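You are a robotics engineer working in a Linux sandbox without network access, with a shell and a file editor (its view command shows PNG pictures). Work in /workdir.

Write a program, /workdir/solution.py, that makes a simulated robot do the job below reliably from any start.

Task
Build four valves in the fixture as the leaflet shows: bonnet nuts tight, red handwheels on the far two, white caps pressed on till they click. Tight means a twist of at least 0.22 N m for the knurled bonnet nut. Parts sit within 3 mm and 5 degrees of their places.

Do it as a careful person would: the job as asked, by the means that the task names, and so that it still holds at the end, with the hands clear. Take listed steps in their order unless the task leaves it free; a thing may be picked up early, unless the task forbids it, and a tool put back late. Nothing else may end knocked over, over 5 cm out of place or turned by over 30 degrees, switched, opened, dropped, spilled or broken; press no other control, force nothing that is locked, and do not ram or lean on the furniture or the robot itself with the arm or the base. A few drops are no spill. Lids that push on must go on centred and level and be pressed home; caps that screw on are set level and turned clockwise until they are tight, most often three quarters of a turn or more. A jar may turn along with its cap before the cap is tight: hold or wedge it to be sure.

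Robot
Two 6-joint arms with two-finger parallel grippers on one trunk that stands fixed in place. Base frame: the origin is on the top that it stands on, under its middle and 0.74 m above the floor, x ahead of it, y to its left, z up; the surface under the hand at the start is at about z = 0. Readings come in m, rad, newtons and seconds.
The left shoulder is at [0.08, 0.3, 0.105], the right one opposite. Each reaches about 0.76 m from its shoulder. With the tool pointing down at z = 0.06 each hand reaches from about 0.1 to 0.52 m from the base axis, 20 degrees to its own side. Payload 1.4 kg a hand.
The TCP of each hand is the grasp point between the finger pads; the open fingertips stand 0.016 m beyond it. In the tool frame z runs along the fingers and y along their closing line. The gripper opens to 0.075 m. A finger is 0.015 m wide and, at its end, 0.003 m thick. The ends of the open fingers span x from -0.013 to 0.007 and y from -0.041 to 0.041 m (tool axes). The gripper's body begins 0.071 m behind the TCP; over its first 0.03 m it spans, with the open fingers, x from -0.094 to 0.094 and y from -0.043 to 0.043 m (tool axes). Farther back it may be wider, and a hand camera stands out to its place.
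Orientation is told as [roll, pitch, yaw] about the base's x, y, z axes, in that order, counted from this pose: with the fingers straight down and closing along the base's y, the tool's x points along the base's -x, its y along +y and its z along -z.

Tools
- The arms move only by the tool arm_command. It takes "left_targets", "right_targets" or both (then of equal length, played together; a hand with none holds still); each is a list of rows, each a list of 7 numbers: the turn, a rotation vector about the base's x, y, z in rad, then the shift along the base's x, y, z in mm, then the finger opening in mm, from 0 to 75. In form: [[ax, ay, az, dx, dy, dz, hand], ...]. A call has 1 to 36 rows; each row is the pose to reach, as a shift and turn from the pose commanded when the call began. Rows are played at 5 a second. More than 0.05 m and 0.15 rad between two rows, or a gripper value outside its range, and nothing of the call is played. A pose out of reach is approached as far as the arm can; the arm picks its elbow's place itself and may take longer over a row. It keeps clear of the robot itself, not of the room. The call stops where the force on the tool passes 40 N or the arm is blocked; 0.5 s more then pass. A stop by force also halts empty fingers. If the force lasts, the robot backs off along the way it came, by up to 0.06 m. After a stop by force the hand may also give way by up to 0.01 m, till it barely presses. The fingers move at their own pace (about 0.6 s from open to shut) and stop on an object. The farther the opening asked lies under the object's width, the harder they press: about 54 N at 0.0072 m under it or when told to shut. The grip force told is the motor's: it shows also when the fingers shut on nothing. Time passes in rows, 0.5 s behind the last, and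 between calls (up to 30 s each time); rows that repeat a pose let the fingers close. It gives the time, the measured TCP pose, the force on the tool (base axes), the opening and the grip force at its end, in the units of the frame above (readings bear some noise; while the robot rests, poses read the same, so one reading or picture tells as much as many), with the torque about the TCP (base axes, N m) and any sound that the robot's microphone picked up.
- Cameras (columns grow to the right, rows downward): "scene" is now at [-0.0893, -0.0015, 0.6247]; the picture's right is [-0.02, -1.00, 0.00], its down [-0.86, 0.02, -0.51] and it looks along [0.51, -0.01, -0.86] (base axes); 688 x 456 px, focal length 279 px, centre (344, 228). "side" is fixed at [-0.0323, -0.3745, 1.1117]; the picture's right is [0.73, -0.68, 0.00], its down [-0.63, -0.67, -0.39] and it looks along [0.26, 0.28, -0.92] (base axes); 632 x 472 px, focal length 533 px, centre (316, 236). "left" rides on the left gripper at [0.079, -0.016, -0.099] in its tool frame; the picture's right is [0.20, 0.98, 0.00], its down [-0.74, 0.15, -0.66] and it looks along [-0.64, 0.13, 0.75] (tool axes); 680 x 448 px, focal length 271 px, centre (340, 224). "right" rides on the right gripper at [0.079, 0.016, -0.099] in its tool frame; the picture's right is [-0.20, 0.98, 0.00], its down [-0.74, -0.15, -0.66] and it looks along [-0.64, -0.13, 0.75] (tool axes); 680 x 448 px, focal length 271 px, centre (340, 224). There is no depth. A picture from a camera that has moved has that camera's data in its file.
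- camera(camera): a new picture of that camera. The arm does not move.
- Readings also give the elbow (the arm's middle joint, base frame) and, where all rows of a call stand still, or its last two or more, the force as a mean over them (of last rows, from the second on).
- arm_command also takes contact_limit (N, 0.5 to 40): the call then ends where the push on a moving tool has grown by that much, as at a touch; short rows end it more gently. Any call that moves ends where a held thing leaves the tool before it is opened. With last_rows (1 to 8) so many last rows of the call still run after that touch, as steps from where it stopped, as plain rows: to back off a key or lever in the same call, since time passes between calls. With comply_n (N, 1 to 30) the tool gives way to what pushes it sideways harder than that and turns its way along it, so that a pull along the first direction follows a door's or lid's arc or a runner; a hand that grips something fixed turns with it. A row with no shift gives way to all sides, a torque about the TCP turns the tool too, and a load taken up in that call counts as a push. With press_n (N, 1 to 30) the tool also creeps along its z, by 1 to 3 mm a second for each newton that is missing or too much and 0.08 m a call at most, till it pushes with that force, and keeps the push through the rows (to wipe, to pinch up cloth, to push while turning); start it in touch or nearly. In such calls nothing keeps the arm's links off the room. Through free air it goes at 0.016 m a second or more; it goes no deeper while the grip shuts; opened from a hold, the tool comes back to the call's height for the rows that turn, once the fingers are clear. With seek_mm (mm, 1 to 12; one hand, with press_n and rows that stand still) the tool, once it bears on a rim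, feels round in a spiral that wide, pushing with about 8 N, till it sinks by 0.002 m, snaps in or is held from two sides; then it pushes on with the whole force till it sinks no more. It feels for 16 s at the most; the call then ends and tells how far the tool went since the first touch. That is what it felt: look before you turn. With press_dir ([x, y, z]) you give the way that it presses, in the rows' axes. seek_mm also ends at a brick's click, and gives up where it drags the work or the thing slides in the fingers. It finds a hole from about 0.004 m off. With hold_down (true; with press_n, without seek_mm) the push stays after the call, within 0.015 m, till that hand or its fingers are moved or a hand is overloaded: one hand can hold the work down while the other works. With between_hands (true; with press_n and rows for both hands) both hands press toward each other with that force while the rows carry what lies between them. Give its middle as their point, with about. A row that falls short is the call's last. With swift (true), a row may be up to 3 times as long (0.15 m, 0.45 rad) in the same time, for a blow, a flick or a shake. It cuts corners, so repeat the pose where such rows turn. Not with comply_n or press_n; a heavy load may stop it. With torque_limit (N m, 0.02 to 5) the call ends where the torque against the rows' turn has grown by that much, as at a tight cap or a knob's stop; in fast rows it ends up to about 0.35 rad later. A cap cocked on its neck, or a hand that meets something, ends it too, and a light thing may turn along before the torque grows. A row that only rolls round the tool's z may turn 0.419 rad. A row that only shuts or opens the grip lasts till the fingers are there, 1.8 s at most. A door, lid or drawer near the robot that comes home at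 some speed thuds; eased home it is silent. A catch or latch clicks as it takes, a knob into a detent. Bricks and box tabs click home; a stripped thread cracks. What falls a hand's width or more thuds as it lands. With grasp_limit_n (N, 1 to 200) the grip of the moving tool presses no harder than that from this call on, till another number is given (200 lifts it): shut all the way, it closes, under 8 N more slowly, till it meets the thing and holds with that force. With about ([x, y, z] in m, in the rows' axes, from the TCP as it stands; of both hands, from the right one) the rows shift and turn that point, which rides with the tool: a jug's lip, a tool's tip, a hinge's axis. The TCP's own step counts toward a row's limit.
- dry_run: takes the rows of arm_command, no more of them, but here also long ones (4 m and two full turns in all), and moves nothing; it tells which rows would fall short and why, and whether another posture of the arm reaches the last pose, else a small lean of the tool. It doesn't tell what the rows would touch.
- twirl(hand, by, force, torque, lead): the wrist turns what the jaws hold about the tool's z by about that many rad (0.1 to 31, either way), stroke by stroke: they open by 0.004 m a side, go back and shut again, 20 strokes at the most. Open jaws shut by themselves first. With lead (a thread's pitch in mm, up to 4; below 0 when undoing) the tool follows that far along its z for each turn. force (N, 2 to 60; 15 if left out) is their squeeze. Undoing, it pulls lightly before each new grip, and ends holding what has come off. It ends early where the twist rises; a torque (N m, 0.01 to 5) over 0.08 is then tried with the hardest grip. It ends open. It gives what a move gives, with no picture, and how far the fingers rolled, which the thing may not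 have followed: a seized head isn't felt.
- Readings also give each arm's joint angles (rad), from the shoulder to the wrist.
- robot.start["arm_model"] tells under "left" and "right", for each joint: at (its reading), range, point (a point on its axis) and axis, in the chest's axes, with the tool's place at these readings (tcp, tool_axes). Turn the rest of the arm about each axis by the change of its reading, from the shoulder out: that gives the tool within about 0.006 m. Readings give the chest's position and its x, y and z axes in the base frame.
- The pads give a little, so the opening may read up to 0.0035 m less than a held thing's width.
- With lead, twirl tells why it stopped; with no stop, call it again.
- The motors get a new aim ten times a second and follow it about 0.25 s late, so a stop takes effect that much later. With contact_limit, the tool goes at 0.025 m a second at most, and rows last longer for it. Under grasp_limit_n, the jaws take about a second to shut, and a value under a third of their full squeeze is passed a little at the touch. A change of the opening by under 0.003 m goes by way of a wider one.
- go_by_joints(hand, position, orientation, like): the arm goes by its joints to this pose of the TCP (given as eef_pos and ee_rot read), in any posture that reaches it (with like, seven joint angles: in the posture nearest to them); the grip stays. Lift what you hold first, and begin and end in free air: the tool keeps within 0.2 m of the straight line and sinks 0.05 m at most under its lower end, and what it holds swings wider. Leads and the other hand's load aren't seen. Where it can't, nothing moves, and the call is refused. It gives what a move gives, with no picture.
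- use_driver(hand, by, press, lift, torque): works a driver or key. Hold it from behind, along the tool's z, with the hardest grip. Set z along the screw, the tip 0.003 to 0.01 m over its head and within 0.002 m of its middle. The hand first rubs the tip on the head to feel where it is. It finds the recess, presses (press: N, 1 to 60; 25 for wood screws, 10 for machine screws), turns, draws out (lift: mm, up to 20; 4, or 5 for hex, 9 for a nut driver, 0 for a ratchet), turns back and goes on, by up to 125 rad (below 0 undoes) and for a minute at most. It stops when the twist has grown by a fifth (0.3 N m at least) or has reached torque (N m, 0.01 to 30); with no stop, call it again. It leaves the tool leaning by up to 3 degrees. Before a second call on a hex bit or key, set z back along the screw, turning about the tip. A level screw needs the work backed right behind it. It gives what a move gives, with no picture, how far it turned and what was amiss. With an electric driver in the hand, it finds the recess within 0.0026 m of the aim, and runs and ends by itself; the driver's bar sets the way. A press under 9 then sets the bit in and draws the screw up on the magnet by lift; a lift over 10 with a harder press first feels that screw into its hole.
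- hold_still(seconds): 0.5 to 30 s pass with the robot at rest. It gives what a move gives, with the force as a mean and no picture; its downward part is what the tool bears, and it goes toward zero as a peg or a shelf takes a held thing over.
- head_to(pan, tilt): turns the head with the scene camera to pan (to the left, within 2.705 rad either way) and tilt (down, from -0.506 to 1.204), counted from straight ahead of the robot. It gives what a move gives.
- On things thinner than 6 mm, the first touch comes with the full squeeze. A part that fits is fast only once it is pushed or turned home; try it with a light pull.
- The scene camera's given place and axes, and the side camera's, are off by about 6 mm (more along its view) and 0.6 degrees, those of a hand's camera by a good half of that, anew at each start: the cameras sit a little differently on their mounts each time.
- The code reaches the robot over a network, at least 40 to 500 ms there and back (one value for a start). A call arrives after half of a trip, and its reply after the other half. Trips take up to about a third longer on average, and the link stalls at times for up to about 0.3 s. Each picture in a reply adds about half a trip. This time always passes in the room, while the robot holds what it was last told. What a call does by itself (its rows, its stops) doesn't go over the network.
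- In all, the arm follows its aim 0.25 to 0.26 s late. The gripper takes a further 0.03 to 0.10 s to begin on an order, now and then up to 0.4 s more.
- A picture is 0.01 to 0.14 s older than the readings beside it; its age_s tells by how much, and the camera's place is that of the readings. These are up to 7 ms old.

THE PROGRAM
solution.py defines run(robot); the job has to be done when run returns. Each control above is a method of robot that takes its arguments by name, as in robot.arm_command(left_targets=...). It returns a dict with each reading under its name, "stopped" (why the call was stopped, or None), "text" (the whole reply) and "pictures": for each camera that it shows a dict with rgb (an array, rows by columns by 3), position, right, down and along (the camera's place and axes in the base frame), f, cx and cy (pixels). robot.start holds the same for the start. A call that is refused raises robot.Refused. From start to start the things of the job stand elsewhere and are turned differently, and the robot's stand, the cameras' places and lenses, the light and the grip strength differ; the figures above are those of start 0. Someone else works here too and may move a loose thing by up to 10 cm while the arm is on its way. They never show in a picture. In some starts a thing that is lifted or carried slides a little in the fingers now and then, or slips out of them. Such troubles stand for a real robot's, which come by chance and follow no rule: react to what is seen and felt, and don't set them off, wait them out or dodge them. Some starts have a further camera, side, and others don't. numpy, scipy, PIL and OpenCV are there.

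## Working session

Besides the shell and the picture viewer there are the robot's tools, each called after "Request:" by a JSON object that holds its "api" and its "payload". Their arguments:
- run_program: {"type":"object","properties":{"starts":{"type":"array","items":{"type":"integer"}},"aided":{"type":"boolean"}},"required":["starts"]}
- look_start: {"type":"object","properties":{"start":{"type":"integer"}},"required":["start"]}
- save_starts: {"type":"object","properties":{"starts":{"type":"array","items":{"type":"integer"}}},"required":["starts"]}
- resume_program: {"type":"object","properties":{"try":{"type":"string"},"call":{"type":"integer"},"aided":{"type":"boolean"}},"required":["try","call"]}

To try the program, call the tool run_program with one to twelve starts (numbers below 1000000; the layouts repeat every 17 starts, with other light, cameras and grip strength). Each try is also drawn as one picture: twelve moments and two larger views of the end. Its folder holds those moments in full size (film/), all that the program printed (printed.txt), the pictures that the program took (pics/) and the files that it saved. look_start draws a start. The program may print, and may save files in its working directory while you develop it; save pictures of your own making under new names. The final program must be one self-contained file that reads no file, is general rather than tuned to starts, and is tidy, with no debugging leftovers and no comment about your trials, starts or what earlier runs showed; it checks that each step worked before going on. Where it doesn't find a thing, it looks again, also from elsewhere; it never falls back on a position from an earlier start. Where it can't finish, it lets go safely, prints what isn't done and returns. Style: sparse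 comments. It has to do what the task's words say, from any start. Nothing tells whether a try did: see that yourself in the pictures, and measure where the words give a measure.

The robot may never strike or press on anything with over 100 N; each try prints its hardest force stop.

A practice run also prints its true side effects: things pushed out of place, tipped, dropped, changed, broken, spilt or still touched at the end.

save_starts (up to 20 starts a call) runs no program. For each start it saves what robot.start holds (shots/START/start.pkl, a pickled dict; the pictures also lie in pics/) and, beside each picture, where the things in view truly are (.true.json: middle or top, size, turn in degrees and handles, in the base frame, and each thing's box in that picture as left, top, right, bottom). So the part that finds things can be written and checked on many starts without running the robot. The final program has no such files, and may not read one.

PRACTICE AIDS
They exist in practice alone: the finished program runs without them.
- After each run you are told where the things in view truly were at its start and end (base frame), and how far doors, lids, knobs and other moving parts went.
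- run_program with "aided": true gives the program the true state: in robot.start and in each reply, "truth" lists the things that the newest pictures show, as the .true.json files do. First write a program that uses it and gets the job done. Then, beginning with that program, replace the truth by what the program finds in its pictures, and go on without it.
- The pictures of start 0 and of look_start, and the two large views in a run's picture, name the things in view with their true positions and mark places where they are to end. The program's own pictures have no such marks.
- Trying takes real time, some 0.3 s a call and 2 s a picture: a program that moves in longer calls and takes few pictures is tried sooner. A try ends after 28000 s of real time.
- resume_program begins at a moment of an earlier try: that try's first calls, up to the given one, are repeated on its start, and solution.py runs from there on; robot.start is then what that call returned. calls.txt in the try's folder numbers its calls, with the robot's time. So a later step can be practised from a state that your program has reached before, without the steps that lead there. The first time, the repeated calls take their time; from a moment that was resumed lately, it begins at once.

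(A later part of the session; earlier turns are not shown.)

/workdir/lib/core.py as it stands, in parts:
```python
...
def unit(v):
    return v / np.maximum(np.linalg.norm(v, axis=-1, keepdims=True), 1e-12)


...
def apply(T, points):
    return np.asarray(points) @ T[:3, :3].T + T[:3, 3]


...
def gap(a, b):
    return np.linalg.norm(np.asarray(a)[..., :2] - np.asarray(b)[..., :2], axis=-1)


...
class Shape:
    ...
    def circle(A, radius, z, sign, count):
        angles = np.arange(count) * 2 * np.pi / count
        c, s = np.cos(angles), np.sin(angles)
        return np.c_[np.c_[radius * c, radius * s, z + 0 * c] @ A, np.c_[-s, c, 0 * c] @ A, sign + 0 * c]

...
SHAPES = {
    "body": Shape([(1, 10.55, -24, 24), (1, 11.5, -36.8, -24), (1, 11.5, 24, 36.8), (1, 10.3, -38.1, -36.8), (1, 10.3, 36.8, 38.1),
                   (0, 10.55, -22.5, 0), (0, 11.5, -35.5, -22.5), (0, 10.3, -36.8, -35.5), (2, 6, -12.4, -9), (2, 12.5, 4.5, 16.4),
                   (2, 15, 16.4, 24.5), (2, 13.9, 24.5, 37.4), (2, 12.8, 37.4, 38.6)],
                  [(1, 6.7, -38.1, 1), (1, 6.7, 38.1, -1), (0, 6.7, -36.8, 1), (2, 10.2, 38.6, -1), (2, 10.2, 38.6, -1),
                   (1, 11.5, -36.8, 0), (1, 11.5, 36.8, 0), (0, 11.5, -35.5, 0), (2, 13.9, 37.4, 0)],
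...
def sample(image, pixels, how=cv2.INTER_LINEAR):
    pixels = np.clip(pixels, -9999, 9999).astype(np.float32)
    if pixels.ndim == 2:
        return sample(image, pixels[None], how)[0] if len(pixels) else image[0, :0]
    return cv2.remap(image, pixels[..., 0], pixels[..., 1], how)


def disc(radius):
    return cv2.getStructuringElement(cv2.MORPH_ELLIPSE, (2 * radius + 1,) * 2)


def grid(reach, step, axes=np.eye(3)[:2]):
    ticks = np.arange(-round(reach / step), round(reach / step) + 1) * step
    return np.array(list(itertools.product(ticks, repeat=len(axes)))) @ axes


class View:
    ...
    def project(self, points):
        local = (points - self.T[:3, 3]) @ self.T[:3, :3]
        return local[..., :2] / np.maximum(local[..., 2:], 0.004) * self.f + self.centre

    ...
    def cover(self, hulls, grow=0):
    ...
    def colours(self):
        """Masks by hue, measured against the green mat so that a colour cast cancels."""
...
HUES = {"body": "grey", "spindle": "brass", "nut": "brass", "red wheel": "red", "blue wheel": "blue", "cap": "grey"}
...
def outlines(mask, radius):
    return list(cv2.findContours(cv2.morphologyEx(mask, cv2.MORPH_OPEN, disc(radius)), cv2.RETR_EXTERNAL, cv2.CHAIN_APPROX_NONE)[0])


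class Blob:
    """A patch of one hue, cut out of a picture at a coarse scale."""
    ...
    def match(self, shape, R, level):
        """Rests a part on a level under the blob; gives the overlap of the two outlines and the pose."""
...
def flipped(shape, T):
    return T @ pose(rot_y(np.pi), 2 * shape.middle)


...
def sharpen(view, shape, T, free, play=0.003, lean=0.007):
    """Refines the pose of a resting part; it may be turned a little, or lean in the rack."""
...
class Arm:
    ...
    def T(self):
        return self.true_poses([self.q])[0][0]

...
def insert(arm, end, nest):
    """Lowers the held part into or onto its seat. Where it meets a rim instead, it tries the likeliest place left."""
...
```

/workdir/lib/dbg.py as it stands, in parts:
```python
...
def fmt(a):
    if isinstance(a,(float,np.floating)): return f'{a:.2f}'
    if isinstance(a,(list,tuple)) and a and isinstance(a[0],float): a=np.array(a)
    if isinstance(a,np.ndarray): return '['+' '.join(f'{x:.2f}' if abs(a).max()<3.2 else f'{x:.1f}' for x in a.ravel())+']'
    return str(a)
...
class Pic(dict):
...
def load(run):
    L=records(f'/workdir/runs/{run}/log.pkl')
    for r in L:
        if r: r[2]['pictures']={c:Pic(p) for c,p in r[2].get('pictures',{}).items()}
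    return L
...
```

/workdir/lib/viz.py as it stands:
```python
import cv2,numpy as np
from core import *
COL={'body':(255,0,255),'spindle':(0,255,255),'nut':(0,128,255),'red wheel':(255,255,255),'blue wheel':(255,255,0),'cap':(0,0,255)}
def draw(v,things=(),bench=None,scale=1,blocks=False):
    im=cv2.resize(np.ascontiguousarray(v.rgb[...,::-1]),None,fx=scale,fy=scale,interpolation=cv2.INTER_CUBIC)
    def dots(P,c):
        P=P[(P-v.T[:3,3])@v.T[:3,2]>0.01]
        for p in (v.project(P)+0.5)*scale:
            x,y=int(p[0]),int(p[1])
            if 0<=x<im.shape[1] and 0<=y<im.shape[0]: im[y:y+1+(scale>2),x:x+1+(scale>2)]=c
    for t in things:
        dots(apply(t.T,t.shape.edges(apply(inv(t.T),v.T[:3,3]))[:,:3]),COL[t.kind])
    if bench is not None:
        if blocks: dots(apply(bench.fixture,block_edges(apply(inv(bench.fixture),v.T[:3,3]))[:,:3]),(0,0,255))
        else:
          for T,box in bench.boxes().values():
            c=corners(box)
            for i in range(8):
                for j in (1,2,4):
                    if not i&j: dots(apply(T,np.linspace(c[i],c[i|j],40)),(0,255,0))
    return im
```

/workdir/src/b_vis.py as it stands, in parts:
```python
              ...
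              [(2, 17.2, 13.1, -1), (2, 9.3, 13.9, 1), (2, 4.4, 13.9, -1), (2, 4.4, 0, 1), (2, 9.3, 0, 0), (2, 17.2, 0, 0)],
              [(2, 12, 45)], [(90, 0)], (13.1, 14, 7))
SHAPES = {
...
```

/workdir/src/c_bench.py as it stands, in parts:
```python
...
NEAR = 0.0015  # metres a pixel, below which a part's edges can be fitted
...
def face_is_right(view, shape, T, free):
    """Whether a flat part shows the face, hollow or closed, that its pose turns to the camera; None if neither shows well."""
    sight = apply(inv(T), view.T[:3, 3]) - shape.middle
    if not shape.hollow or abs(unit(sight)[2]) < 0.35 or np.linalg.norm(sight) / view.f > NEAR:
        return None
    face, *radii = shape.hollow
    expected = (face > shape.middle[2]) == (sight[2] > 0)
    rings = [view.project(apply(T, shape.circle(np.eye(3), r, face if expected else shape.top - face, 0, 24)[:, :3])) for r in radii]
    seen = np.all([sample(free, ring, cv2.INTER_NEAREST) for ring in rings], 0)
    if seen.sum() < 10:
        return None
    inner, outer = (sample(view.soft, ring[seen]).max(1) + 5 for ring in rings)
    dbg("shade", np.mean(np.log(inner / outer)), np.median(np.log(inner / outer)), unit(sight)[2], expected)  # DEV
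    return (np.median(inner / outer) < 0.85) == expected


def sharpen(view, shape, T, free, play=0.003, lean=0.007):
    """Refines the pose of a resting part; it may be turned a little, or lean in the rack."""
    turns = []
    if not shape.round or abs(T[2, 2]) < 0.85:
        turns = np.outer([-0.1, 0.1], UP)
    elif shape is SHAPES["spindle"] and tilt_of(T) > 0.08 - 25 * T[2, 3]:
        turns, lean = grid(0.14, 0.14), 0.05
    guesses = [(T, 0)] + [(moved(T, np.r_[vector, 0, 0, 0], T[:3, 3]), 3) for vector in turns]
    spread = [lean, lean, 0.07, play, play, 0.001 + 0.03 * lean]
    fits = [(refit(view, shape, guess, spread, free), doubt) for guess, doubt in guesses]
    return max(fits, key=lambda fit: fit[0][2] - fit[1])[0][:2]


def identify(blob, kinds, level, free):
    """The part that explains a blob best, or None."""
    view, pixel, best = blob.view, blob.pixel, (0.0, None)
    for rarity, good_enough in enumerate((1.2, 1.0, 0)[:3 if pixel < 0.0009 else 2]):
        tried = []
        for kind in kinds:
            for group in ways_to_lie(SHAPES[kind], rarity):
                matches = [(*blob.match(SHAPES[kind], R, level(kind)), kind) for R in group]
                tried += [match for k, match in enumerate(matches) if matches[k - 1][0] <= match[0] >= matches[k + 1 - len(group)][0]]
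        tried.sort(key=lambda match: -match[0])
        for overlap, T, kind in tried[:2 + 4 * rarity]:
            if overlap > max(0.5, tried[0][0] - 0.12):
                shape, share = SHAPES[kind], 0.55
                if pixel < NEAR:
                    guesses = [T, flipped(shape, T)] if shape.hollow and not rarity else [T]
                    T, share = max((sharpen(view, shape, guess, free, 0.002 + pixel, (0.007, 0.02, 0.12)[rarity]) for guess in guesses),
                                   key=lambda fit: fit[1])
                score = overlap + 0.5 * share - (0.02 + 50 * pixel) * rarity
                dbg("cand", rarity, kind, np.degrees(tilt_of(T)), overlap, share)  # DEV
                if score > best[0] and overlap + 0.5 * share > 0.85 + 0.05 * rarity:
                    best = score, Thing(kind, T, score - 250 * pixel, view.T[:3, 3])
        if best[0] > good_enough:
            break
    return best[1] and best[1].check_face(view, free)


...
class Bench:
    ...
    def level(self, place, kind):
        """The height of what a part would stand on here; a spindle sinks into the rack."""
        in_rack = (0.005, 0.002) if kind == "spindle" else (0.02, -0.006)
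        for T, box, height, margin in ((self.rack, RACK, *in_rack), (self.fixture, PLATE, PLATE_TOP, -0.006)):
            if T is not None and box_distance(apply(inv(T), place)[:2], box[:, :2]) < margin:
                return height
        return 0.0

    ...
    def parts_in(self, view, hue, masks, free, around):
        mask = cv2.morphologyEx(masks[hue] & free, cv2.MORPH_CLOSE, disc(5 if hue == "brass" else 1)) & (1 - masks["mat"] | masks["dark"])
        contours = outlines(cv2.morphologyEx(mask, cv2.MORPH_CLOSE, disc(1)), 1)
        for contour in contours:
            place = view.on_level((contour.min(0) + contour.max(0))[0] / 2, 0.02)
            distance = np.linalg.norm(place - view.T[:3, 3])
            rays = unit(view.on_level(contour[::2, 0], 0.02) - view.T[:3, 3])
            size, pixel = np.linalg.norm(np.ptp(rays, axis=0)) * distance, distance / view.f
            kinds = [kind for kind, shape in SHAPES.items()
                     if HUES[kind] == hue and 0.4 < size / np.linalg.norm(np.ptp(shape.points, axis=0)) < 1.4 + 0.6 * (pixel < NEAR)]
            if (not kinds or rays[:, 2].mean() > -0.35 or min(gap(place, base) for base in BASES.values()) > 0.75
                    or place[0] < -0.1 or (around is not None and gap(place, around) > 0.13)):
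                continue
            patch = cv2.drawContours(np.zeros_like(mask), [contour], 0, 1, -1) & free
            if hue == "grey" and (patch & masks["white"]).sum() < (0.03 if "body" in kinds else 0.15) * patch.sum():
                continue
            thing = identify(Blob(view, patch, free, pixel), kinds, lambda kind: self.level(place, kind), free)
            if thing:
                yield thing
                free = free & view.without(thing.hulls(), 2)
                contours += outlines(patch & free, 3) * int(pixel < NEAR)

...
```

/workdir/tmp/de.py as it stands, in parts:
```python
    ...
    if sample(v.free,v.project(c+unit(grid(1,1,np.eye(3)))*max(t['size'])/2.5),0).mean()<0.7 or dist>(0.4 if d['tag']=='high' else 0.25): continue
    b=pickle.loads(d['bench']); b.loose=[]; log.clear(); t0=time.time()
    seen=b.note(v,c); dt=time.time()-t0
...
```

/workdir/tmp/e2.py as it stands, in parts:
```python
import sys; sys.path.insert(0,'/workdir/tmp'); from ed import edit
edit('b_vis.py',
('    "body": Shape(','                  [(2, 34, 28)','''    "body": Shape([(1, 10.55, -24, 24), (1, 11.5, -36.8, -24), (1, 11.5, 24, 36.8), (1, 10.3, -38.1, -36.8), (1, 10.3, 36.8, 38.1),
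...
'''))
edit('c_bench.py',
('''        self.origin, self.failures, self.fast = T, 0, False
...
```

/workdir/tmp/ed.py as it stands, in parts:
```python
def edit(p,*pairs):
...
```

```bash
cd /workdir; cat > tmp/ds.py <<'E'
# radial shade profiles for flat parts, by truth tilt
import os; os.environ['OPENBLAS_NUM_THREADS']='1'
import sys,glob; sys.path[:0]=['/workdir/lib','/workdir']
from dbg import *
from viz import *
import core
kind=sys.argv[1]
D=pickle.load(open(f'/workdir/tmp/drops_{kind}.pkl','rb'))
out=[]
for i,d in enumerate(D):
    t=d['truth']
    if not t or t['centre'][2]<-0.01 or t['tilt'] not in (0,180): continue
    v=View(Pic(d['pic'])); v.T=d['T']; c=np.array(t['centre']); sh=SHAPES[d['kind']]
    v.free=np.unpackbits(d['free'])[:np.prod(d['shape'])].reshape(d['shape'])
    dist=np.linalg.norm(c-v.T[:3,3])
    if sample(v.free,v.project(c+unit(grid(1,1,np.eye(3)))*max(t['size'])/2.5),0).mean()<0.7 or dist>(0.4 if d['tag']=='high' else 0.25): continue
    m=v.colours()[HUES[d['kind']]]&v.free&v.cover([c+unit(grid(1,1,np.eye(3)))*(sh.radius+0.018)])
    cs=outlines(cv2.morphologyEx(m,cv2.MORPH_CLOSE,disc(3)),1)
    if not cs: continue
    m=cv2.drawContours(np.zeros_like(m),[max(cs,key=len)],0,1,-1)
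    b=Blob(v,m,v.free,dist/v.f); ov,T=b.match(sh,np.eye(3),t['foot_top_z'][0])
    f=[sharpen(v,sh,g,v.free) for g in (T,flipped(sh,T))]
    P=f[t['tilt']==180][0]; z=0 if t['tilt']==180 else {'nut':0.0153,'wheel':0.0135,'cap':0.014}[kind]
    rs={'nut':(3,5,8,10,12,13,16),'wheel':(7,11,13,15,19),'cap':(1.5,2.5,6)}[kind]
    prof=np.array([sample(v.soft,v.project(apply(P,sh.circle(np.eye(3),r/1000,z,0,24)[:,:3]))).mean(1)+5 for r in rs])
    ref=prof[-1] if kind!='wheel' else prof[0]
    out.append((t['tilt'],i,d['tag'],round(ov,2),round(f[0][1],2),round(f[1][1],2),fmt(np.exp(np.mean(np.log(prof/ref),1))),fmt(np.percentile(prof/ref,25,axis=1))))
for o in sorted(out): print(*o)
E
python3 tmp/ds.py nut > tmp/o1.txt & (python3 tmp/ds.py wheel | awk 'NR%3==0'; python3 tmp/ds.py cap| awk 'NR%2==0') > tmp/o2.txt; wait; awk 'NR<17||NR%2==0' tmp/o1.txt; cat tmp/o2.txt
```

```text
0 0 high 0.91 0.89 0.64 [0.34 0.65 0.99 1.11 1.15 1.12 1.00] [0.20 0.34 0.56 0.94 0.94 0.93 1.00]
0 1 high 0.93 0.9 0.63 [0.19 0.42 0.98 1.04 1.05 1.03 1.00] [0.13 0.26 0.60 0.93 0.94 0.97 1.00]
0 2 hover 0.93 0.78 0.55 [0.11 0.14 0.68 0.76 0.93 0.98 1.00] [0.08 0.09 0.57 0.69 0.91 0.97 1.00]
0 3 hover 0.95 0.79 0.5 [0.24 0.27 0.86 1.15 0.93 0.97 1.00] [0.22 0.24 0.78 0.90 0.89 0.95 1.00]
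0 4 close 0.95 0.66 0.46 [0.23 0.34 0.91 1.11 0.97 0.98 1.00] [0.21 0.27 0.44 0.94 0.94 0.94 1.00]
0 78 high 0.93 0.75 0.59 [0.23 0.29 0.84 1.00 0.95 0.97 1.00] [0.20 0.29 0.74 0.85 0.92 0.97 1.00]
0 79 high 0.92 0.98 0.47 [0.09 0.10 0.76 0.88 0.95 0.97 1.00] [0.07 0.07 0.56 0.77 0.94 0.96 1.00]
0 80 hover 0.94 0.88 0.58 [0.07 0.11 0.65 0.80 0.95 0.98 1.00] [0.06 0.08 0.37 0.61 0.93 0.97 1.00]
0 81 hover 0.93 0.78 0.44 [0.13 0.35 0.66 0.91 0.93 0.95 1.00] [0.08 0.29 0.34 0.79 0.90 0.93 1.00]
0 102 high 0.93 0.66 0.59 [0.23 0.41 0.96 1.10 1.02 1.00 1.00] [0.20 0.29 0.77 0.98 0.98 0.99 1.00]
0 103 high 0.93 0.8 0.3 [0.14 0.12 0.65 0.74 0.92 0.96 1.00] [0.10 0.06 0.59 0.65 0.90 0.94 1.00]
0 105 hover 0.93 0.53 0.44 [0.38 0.62 0.76 0.86 1.00 0.99 1.00] [0.27 0.39 0.40 0.77 0.90 0.90 1.00]
0 155 high 0.92 0.85 0.7 [0.35 0.55 0.93 1.00 1.04 1.05 1.00] [0.18 0.26 0.70 0.90 0.97 0.99 1.00]
0 157 hover 0.9 0.83 0.59 [0.26 0.28 0.73 0.86 0.89 0.95 1.00] [0.22 0.26 0.68 0.77 0.86 0.94 1.00]
0 159 hover 0.93 0.72 0.58 [0.14 0.41 0.81 1.01 0.97 0.96 1.00] [0.08 0.34 0.51 0.84 0.88 0.91 1.00]
0 160 close 0.92 0.57 0.51 [0.45 0.62 0.75 0.83 1.00 0.99 1.00] [0.33 0.39 0.55 0.71 0.85 0.87 1.00]
180 6 hover 0.93 0.62 0.77 [0.32 0.28 0.32 0.38 0.51 0.57 1.00] [0.21 0.15 0.20 0.26 0.35 0.36 1.00]
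180 8 hover 0.94 0.5 0.85 [0.44 0.46 0.43 0.45 0.54 0.59 1.00] [0.28 0.29 0.35 0.31 0.37 0.44 1.00]
180 16 high 0.93 0.62 0.82 [0.40 0.47 0.57 0.54 0.54 0.56 1.00] [0.23 0.24 0.28 0.33 0.37 0.35 1.00]
180 18 hover 0.94 0.48 0.67 [0.82 0.88 0.73 0.72 0.74 0.77 1.00] [0.45 0.83 0.62 0.66 0.66 0.66 1.00]
180 20 hover 0.94 0.63 0.82 [0.50 0.55 0.59 0.63 0.73 0.72 1.00] [0.33 0.37 0.44 0.50 0.58 0.55 1.00]
180 23 hover 0.91 0.8 0.78 [0.17 0.31 0.48 0.64 0.60 0.56 1.00] [0.15 0.21 0.34 0.47 0.35 0.34 1.00]
180 25 hover 0.95 0.57 0.78 [0.44 0.49 0.50 0.51 0.62 0.62 1.00] [0.31 0.34 0.39 0.35 0.42 0.38 1.00]
180 33 high 0.93 0.49 0.68 [0.83 0.78 0.76 0.78 0.81 0.85 1.00] [0.79 0.74 0.70 0.69 0.73 0.78 1.00]
180 35 hover 0.93 0.64 0.83 [0.56 0.52 0.52 0.55 0.65 0.68 1.00] [0.39 0.36 0.41 0.39 0.45 0.50 1.00]
180 37 close 0.94 0.53 0.62 [0.77 0.79 0.63 0.64 0.65 0.67 1.00] [0.60 0.73 0.49 0.42 0.42 0.58 1.00]
180 39 hover 0.9 0.67 0.88 [0.34 0.49 0.65 0.71 0.67 0.67 1.00] [0.27 0.31 0.53 0.64 0.60 0.60 1.00]
180 41 close 0.94 0.47 0.73 [0.54 0.54 0.48 0.48 0.52 0.56 1.00] [0.46 0.46 0.36 0.39 0.41 0.47 1.00]
180 49 high 0.91 0.62 0.84 [0.47 0.47 0.46 0.47 0.50 0.55 1.00] [0.31 0.29 0.32 0.35 0.34 0.40 1.00]
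180 51 hover 0.96 0.62 0.76 [0.41 0.57 0.70 0.80 0.84 0.84 1.00] [0.23 0.28 0.31 0.48 0.51 0.53 1.00]
180 53 close 0.94 0.61 0.71 [0.48 0.40 0.36 0.36 0.37 0.37 1.00] [0.38 0.30 0.24 0.22 0.23 0.22 1.00]
180 55 high 0.93 0.67 0.83 [0.29 0.32 0.40 0.46 0.57 0.59 1.00] [0.16 0.18 0.28 0.37 0.41 0.42 1.00]
180 57 hover 0.93 0.62 0.76 [0.51 0.62 0.69 0.75 0.81 0.78 1.00] [0.34 0.36 0.42 0.72 0.76 0.74 1.00]
180 59 close 0.94 0.56 0.74 [0.49 0.48 0.40 0.42 0.45 0.48 1.00] [0.39 0.36 0.27 0.27 0.29 0.30 1.00]
180 73 high 0.9 0.65 0.83 [0.29 0.38 0.48 0.57 0.65 0.64 1.00] [0.20 0.22 0.29 0.49 0.50 0.49 1.00]
180 75 hover 0.92 0.56 0.73 [0.57 0.57 0.58 0.61 0.73 0.76 1.00] [0.32 0.30 0.35 0.46 0.59 0.55 1.00]
180 77 close 0.91 0.41 0.73 [0.61 0.56 0.52 0.51 0.53 0.55 1.00] [0.50 0.47 0.44 0.41 0.39 0.38 1.00]
180 85 high 0.81 0.6 0.88 [0.36 0.37 0.37 0.38 0.41 0.48 1.00] [0.33 0.37 0.33 0.33 0.37 0.44 1.00]
180 87 hover 0.88 0.62 0.8 [0.43 0.52 0.59 0.68 0.73 0.72 1.00] [0.32 0.32 0.43 0.61 0.58 0.55 1.00]
180 89 close 0.9 0.56 0.7 [0.31 0.35 0.29 0.30 0.31 0.34 1.00] [0.27 0.27 0.23 0.23 0.21 0.23 1.00]
180 92 high 0.92 0.67 0.89 [0.48 0.42 0.39 0.41 0.42 0.48 1.00] [0.44 0.37 0.35 0.34 0.35 0.44 1.00]
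180 94 hover 0.95 0.67 0.72 [0.43 0.48 0.50 0.52 0.64 0.66 1.00] [0.28 0.31 0.39 0.40 0.52 0.48 1.00]
180 120 high 0.94 0.61 0.82 [0.71 0.90 1.36 1.72 1.67 1.64 1.00] [0.32 0.32 0.80 0.79 0.80 0.77 1.00]
180 123 hover 0.92 0.67 0.73 [0.35 0.42 0.48 0.56 0.70 0.71 1.00] [0.24 0.28 0.32 0.48 0.57 0.59 1.00]
180 125 close 0.95 0.55 0.78 [0.36 0.35 0.35 0.39 0.38 0.37 1.00] [0.32 0.31 0.26 0.30 0.28 0.26 1.00]
180 127 high 0.91 0.51 0.81 [0.53 0.49 0.50 0.47 0.48 0.53 1.00] [0.51 0.47 0.44 0.40 0.38 0.42 1.00]
180 129 hover 0.6 0.43 0.46 [0.68 0.58 0.64 0.74 0.73 0.75 1.00] [0.47 0.46 0.51 0.61 0.64 0.65 1.00]
180 131 high 0.94 0.57 0.56 [0.60 0.65 0.57 0.58 0.61 0.63 1.00] [0.44 0.61 0.49 0.47 0.53 0.54 1.00]
180 138 high 0.93 0.63 0.76 [0.81 0.86 0.77 0.74 0.75 0.78 1.00] [0.69 0.80 0.77 0.74 0.74 0.74 1.00]
180 140 hover 0.92 0.67 0.78 [0.26 0.38 0.47 0.58 0.63 0.61 1.00] [0.18 0.22 0.36 0.48 0.55 0.52 1.00]
180 142 close 0.92 0.4 0.42 [1.34 1.09 1.12 0.99 0.95 0.92 1.00] [1.08 0.87 0.88 0.78 0.76 0.72 1.00]
180 162 high 0.92 0.4 0.87 [0.37 0.39 0.42 0.43 0.50 0.56 1.00] [0.21 0.22 0.37 0.35 0.37 0.44 1.00]
180 164 hover 0.93 0.59 0.75 [0.52 0.58 0.62 0.66 0.75 0.74 1.00] [0.35 0.36 0.41 0.51 0.67 0.65 1.00]
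180 166 close 0.92 0.55 0.79 [0.34 0.30 0.29 0.30 0.32 0.35 1.00] [0.32 0.26 0.21 0.21 0.22 0.25 1.00]
180 172 close 0.4 0.15 0.46 [0.41 0.41 0.41 0.56 0.90 1.00 1.00] [0.06 0.06 0.06 0.87 1.00 1.00 1.00]
0 2 hover 0.91 1.0 1.0 [1.00 0.52 0.59 0.55 0.99] [1.00 0.48 0.56 0.48 0.97]
0 5 close 0.91 1.0 0.99 [1.00 0.47 0.50 0.52 1.06] [1.00 0.42 0.43 0.43 1.03]
0 15 hover 0.91 0.99 1.0 [1.00 0.64 0.68 0.64 1.01] [1.00 0.59 0.66 0.60 0.99]
0 18 close 0.92 0.97 0.98 [1.00 0.55 0.53 0.55 1.00] [1.00 0.50 0.46 0.47 0.95]
0 21 hover 0.91 0.98 0.99 [1.00 0.56 0.68 0.59 0.98] [1.00 0.46 0.65 0.52 0.95]
0 24 close 0.91 0.97 0.94 [1.00 0.51 0.46 0.49 0.99] [1.00 0.42 0.37 0.39 0.96]
0 27 hover 0.91 1.0 1.0 [1.00 0.52 0.57 0.51 0.97] [1.00 0.44 0.51 0.42 0.96]
0 30 close 0.91 0.99 0.96 [1.00 0.52 0.53 0.53 1.00] [1.00 0.48 0.48 0.47 0.96]
0 47 hover 0.92 1.0 1.0 [1.00 0.59 0.65 0.58 1.02] [1.00 0.55 0.60 0.52 0.98]
0 50 close 0.91 0.91 0.86 [1.00 0.48 0.47 0.47 0.99] [1.00 0.40 0.35 0.34 0.96]
0 54 high 0.88 0.99 0.98 [1.00 0.61 0.52 0.56 0.91] [1.00 0.58 0.49 0.52 0.95]
0 57 hover 0.91 0.98 0.99 [1.00 0.52 0.56 0.54 1.02] [1.00 0.49 0.51 0.44 0.96]
0 60 high 0.91 1.0 0.98 [1.00 0.52 0.61 0.55 0.99] [1.00 0.48 0.57 0.48 0.93]
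0 63 hover 0.91 0.99 0.99 [1.00 0.53 0.60 0.52 1.02] [1.00 0.46 0.56 0.44 1.00]
0 66 high 0.91 0.96 0.98 [1.00 0.63 0.71 0.67 0.97] [1.00 0.54 0.69 0.61 0.95]
0 69 hover 0.91 0.96 0.92 [1.00 0.42 0.45 0.42 0.99] [1.00 0.30 0.34 0.28 0.96]
0 72 close 0.91 0.89 0.87 [1.00 0.41 0.39 0.40 0.99] [1.00 0.32 0.30 0.30 0.96]
0 86 hover 0.91 0.93 0.97 [1.00 0.72 0.71 0.69 0.96] [1.00 0.70 0.70 0.66 0.92]
0 93 high 0.92 1.0 0.98 [1.00 0.54 0.56 0.53 1.00] [1.00 0.48 0.56 0.48 0.98]
0 96 hover 0.92 1.0 1.0 [1.00 0.59 0.61 0.57 0.99] [1.00 0.56 0.58 0.55 0.98]
0 99 high 0.85 1.0 1.0 [1.00 0.64 0.69 0.70 1.04] [1.00 0.51 0.64 0.61 0.95]
0 102 high 0.91 0.97 0.97 [1.00 0.62 0.67 0.63 1.01] [1.00 0.56 0.65 0.59 0.99]
0 105 hover 0.91 1.0 0.91 [1.00 0.47 0.50 0.44 0.99] [1.00 0.39 0.45 0.32 0.96]
0 119 high 0.91 1.0 1.0 [1.00 0.52 0.58 0.53 0.99] [1.00 0.49 0.54 0.47 0.97]
0 122 hover 0.91 0.99 1.0 [1.00 0.51 0.57 0.50 1.00] [1.00 0.46 0.49 0.38 0.98]
0 125 high 0.9 1.0 0.95 [1.00 0.51 0.43 0.47 0.98] [1.00 0.45 0.33 0.40 0.96]
0 128 close 0.91 0.89 0.88 [1.00 0.46 0.46 0.45 1.00] [1.00 0.38 0.35 0.36 0.95]
0 137 hover 0.91 1.0 1.0 [1.00 0.58 0.66 0.60 0.97] [1.00 0.52 0.63 0.52 0.92]
0 140 close 0.91 0.96 0.93 [1.00 0.49 0.49 0.49 1.04] [1.00 0.46 0.43 0.42 1.00]
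0 143 hover 0.92 1.0 0.98 [1.00 0.52 0.54 0.52 1.00] [1.00 0.46 0.47 0.43 0.97]
0 146 close 0.92 0.98 0.99 [1.00 0.50 0.50 0.51 0.99] [1.00 0.48 0.44 0.44 0.94]
0 151 hover 0.91 0.99 0.97 [1.00 0.43 0.45 0.45 1.00] [1.00 0.32 0.30 0.29 0.98]
0 154 close 0.89 0.92 0.84 [1.00 0.41 0.39 0.41 1.05] [1.00 0.31 0.24 0.25 0.98]
0 157 hover 0.91 1.0 0.99 [1.00 0.49 0.59 0.51 0.97] [1.00 0.43 0.57 0.44 0.93]
0 160 close 0.9 0.92 0.74 [1.00 0.36 0.35 0.37 1.17] [1.00 0.24 0.23 0.25 1.06]
180 8 hover 0.91 0.73 0.71 [1.00 0.95 0.95 0.92 1.00] [1.00 0.93 0.94 0.90 0.97]
180 31 high 0.92 0.25 0.35 [1.00 0.93 0.95 0.94 1.02] [1.00 0.91 0.94 0.88 1.00]
180 34 hover 0.92 0.55 0.61 [1.00 0.90 0.93 0.90 1.00] [1.00 0.85 0.92 0.87 0.99]
180 73 high 0.92 0.38 0.48 [1.00 0.90 0.96 0.93 0.99] [1.00 0.84 0.95 0.88 0.96]
180 76 hover 0.91 0.63 0.86 [1.00 0.86 0.91 0.88 1.04] [1.00 0.79 0.89 0.83 1.02]
180 80 high 0.89 0.55 0.45 [1.00 1.15 1.15 1.15 1.00] [1.00 0.98 0.98 0.98 0.91]
180 83 hover 0.92 0.6 0.72 [1.00 0.87 0.92 0.90 1.01] [1.00 0.83 0.91 0.87 0.99]
180 113 high 0.91 0.47 0.53 [1.00 1.02 1.02 1.02 0.92] [1.00 0.96 0.96 0.96 0.85]
180 116 hover 0.92 0.74 0.89 [1.00 0.93 0.93 0.91 1.08] [1.00 0.90 0.91 0.89 1.05]
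180 131 hover 0.9 0.63 0.84 [1.00 0.82 0.92 0.88 0.98] [1.00 0.79 0.90 0.83 0.96]
180 134 close 0.91 0.56 0.85 [1.00 0.86 0.90 0.86 0.98] [1.00 0.83 0.85 0.80 0.93]
180 163 hover 0.92 0.62 0.85 [1.00 0.91 0.93 0.90 1.00] [1.00 0.89 0.92 0.88 0.97]
180 166 close 0.9 0.59 0.88 [1.00 0.90 0.93 0.87 1.04] [1.00 0.86 0.91 0.83 1.01]
0 84 hover 0.9 0.97 0.69 [1.02 1.02 1.00] [1.00 1.00 1.00]
0 86 close 0.95 0.98 0.76 [0.97 0.98 1.00] [0.92 0.94 1.00]
0 126 high 0.39 0.16 0.12 [1.03 1.02 1.00] [0.99 0.99 1.00]
0 128 hover 0.38 0.21 0.25 [1.01 0.99 1.00] [0.87 0.91 1.00]
180 70 high 0.61 0.9 0.89 [0.40 0.38 1.00] [0.40 0.36 1.00]
180 72 hover 0.62 0.8 0.72 [0.33 0.34 1.00] [0.30 0.27 1.00]
180 74 hover 0.61 0.73 0.69 [0.42 0.42 1.00] [0.41 0.39 1.00]
180 99 high 0.81 0.97 0.94 [0.37 0.46 1.00] [0.35 0.41 1.00]
180 101 hover 0.9 0.95 0.79 [0.37 0.38 1.00] [0.34 0.33 1.00]
180 103 close 0.9 0.98 0.73 [0.43 0.43 1.00] [0.39 0.39 1.00]
180 137 high 0.64 0.49 0.4 [0.92 0.93 1.00] [0.93 0.95 1.00]
180 139 hover 0.66 0.14 0.1 [0.98 0.99 1.00] [0.94 0.96 1.00]
180 141 close 0.6 0.33 0.26 [1.45 1.39 1.00] [1.02 1.01 1.00]
180 158 hover 0.9 0.89 0.82 [0.41 0.41 1.00] [0.38 0.39 1.00]
```

```bash
cd /workdir; cat > tmp/e3.py <<'E'
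import sys; sys.path.insert(0,'/workdir/tmp'); from ed import edit
edit('b_vis.py',('(13.1, 14, 7)','(13.1, 13, 7)'))
edit('c_bench.py',
('    inner, outer = (sample','\n\ndef sharpen','''    inner, outer = (sample(view.soft, ring[seen]).mean(1) + 5 for ring in rings)
    return (np.percentile(inner / outer, 25) < 0.81) == expected
'''),
('''            if hue == "grey" and (patch & masks["white"]).sum() < (0.03 if "body" in kinds else 0.15) * patch.sum():
                continue
            thing = identify(Blob(view, patch, free, pixel), kinds, lambda kind: self.level(place, kind), free)
''','''            area = patch.sum()
            if area * pixel ** 2 < 0.00008 or (hue == "grey" and (patch & masks["white"]).sum() < (0.03 if "body" in kinds else 0.15) * area):
                continue
            sought = around is not None and gap(place, around) < 0.05 and pixel < NEAR
            thing = identify(Blob(view, patch, free, pixel), kinds, lambda kind: self.level(place, kind), free, sought)
'''),
('def identify(blob, kinds, level, free):','def identify(blob, kinds, level, free, thorough):'),
('[:3 if pixel < 0.0009 else 2]','[:2 + thorough]'),
('''                     if HUES[kind] == hue and 0.4 < size / np.linalg.norm(np.ptp(shape.points, axis=0)) < 1.4 + 0.6 * (pixel < NEAR)]''',
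'''                     if HUES[kind] == hue and 0.4 < size / np.linalg.norm(np.ptp(shape.points, axis=0)) < 1.4 + 0.6 * (pixel < NEAR)]'''))
E
python3 tmp/e3.py; python3 build.py; sed -i 's/b.loose=\[\]; log/b.loose=[]; b.merge=lambda t,f:t; log/' tmp/de.py; (time python3 tmp/de.py body > tmp/o1.txt 2>&1) 2>&1 | grep real & (time (for k in nut spindle wheel cap; do python3 tmp/de.py $k; done > tmp/o2.txt 2>&1)) 2>&1 | grep real; wait; cat tmp/o1.txt tmp/o2.txt | sed 's/np.float64//g'; python3 -c "
import cv2,numpy as np,os
cv2.imwrite('tmp/m.png',np.vstack([cv2.imread(f'tmp/m_{n}.png') for n in ('body','nut','spindle','wheel','cap') if os.path.exists(f'tmp/m_{n}.png')]))"
```

```text
real	3m37.830s
real	8m16.757s
9 hover 46 wrong [('body', 122, (0.73)), ('cap', 114, (0.77))] 7.2
13 high 155 miss [] 6.2
14 hover 155 miss [] 6.4
15 hover 155 wrong [('body', 131, (0.8))] 6.1
16 hover 155 miss [] 5.6
32 high 122 wrong [('body', 0, (0.54)), ('cap', 90, (0.63))] 6.5
52 high 122 wrong [('body', 0, (0.65))] 6.6
70 high 0 miss [('cap', 90, (0.69)), ('cap', 90, (0.66)), ('cap', 0, (0.78)), ('cap', 0, (0.7))] 8.5
87 hover 82 wrong [('body', 0, (0.83))] 7.2
141 hover 82 wrong [('body', 0, (0.78))] 7.7
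145 hover 126 wrong [('cap', 96, (0.85)), ('body', 0, (0.7))] 8.8
146 hover 126 miss [] 6.7
151 hover 122 miss [] 7.4
162 high 96 wrong [('body', 0, (0.63))] 7.8
164 hover 96 miss [] 0.8
165 hover 96 miss [] 7.5
166 hover 96 wrong [('body', 81, (0.73)), ('cap', 90, (0.87))] 7.4
('high', 0) {'ok': 21, 'miss': 1}
('high', 46) {'ok': 6}
('high', 82) {'ok': 3}
('high', 96) {'wrong': 1}
('high', 122) {'ok': 18, 'wrong': 2}
('high', 155) {'miss': 1}
('hover', 0) {'ok': 38}
('hover', 46) {'ok': 8, 'wrong': 1}
('hover', 82) {'ok': 4, 'wrong': 2}
('hover', 96) {'wrong': 1, 'miss': 2}
('hover', 122) {'ok': 31, 'miss': 1}
('hover', 126) {'ok': 1, 'wrong': 1, 'miss': 1}
('hover', 155) {'wrong': 1, 'miss': 2}
129 hover 180 wrong [('nut', 68, (0.93))] 1.6
167 high 180 miss [('spindle', 44, (0.54))] 1.8
172 close 180 miss [] 0.6
('close', 0) {'ok': 2}
('close', 90) {'ok': 1}
('close', 180) {'miss': 1, 'ok': 14}
('high', 0) {'ok': 7}
('high', 180) {'miss': 1, 'ok': 24}
('hover', 0) {'ok': 7}
('hover', 90) {'ok': 3}
('hover', 180) {'wrong': 1, 'ok': 37}
3 hover 78 wrong [('spindle', 103, (0.87))] 0.7
6 high 78 miss [('nut', 180, (0.67)), ('nut', 90, (0.68))] 2.7
8 hover 78 wrong [('spindle', 103, (0.78)), ('spindle', 78, (0.92))] 2.3
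30 high 78 wrong [('spindle', 102, (0.73))] 0.3
33 hover 8 wrong [('spindle', 0, (0.9)), ('spindle', 79, (0.86))] 0.7
36 high 8 miss [('nut', 0, (0.78))] 0.8
44 high 77 wrong [('spindle', 103, (0.8))] 0.4
57 high 78 wrong [('spindle', 103, (0.77))] 1.0
83 hover 78 wrong [('spindle', 103, (0.9))] 0.3
87 hover 78 miss [] 2.9
('high', 0) {'ok': 2}
('high', 8) {'ok': 2, 'miss': 1}
('high', 71) {'ok': 1}
('high', 77) {'wrong': 1, 'ok': 1}
('high', 78) {'wrong': 2, 'ok': 16, 'miss': 1}
('high', 103) {'ok': 2}
('hover', 0) {'ok': 3}
('hover', 8) {'wrong': 1, 'ok': 2}
('hover', 71) {'ok': 3}
('hover', 77) {'ok': 3}
('hover', 78) {'wrong': 3, 'ok': 32, 'miss': 1}
('hover', 103) {'ok': 3}
150 high 0 wrong [('red wheel', 90, (0.56))] 0.7
('close', 0) {'ok': 16}
('close', 180) {'ok': 5}
('high', 0) {'ok': 37, 'wrong': 1}
('high', 180) {'ok': 12}
('hover', 0) {'ok': 51}
('hover', 180) {'ok': 22}
33 high 88 wrong [('cap', 0, (0.92))] 1.0
44 high 86 wrong [('cap', 0, (0.91))] 0.9
88 hover 90 miss [] 0.0
91 close 90 wrong [('cap', 0, (1.0))] 0.3
164 hover 88 wrong [('cap', 0, (1.07))] 0.1
165 close 88 wrong [('cap', 0, (1.09))] 0.1
('close', 0) {'ok': 1}
('close', 86) {'ok': 2}
('close', 88) {'ok': 2, 'wrong': 1}
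('close', 90) {'wrong': 1}
('close', 180) {'ok': 3}
('high', 0) {'ok': 2}
('high', 86) {'ok': 3, 'wrong': 1}
('high', 88) {'ok': 7, 'wrong': 1}
('high', 180) {'ok': 7}
('hover', 0) {'ok': 6}
('hover', 86) {'ok': 6}
('hover', 88) {'ok': 14, 'wrong': 1}
('hover', 90) {'miss': 1, 'ok': 2}
('hover', 180) {'ok': 10}
```

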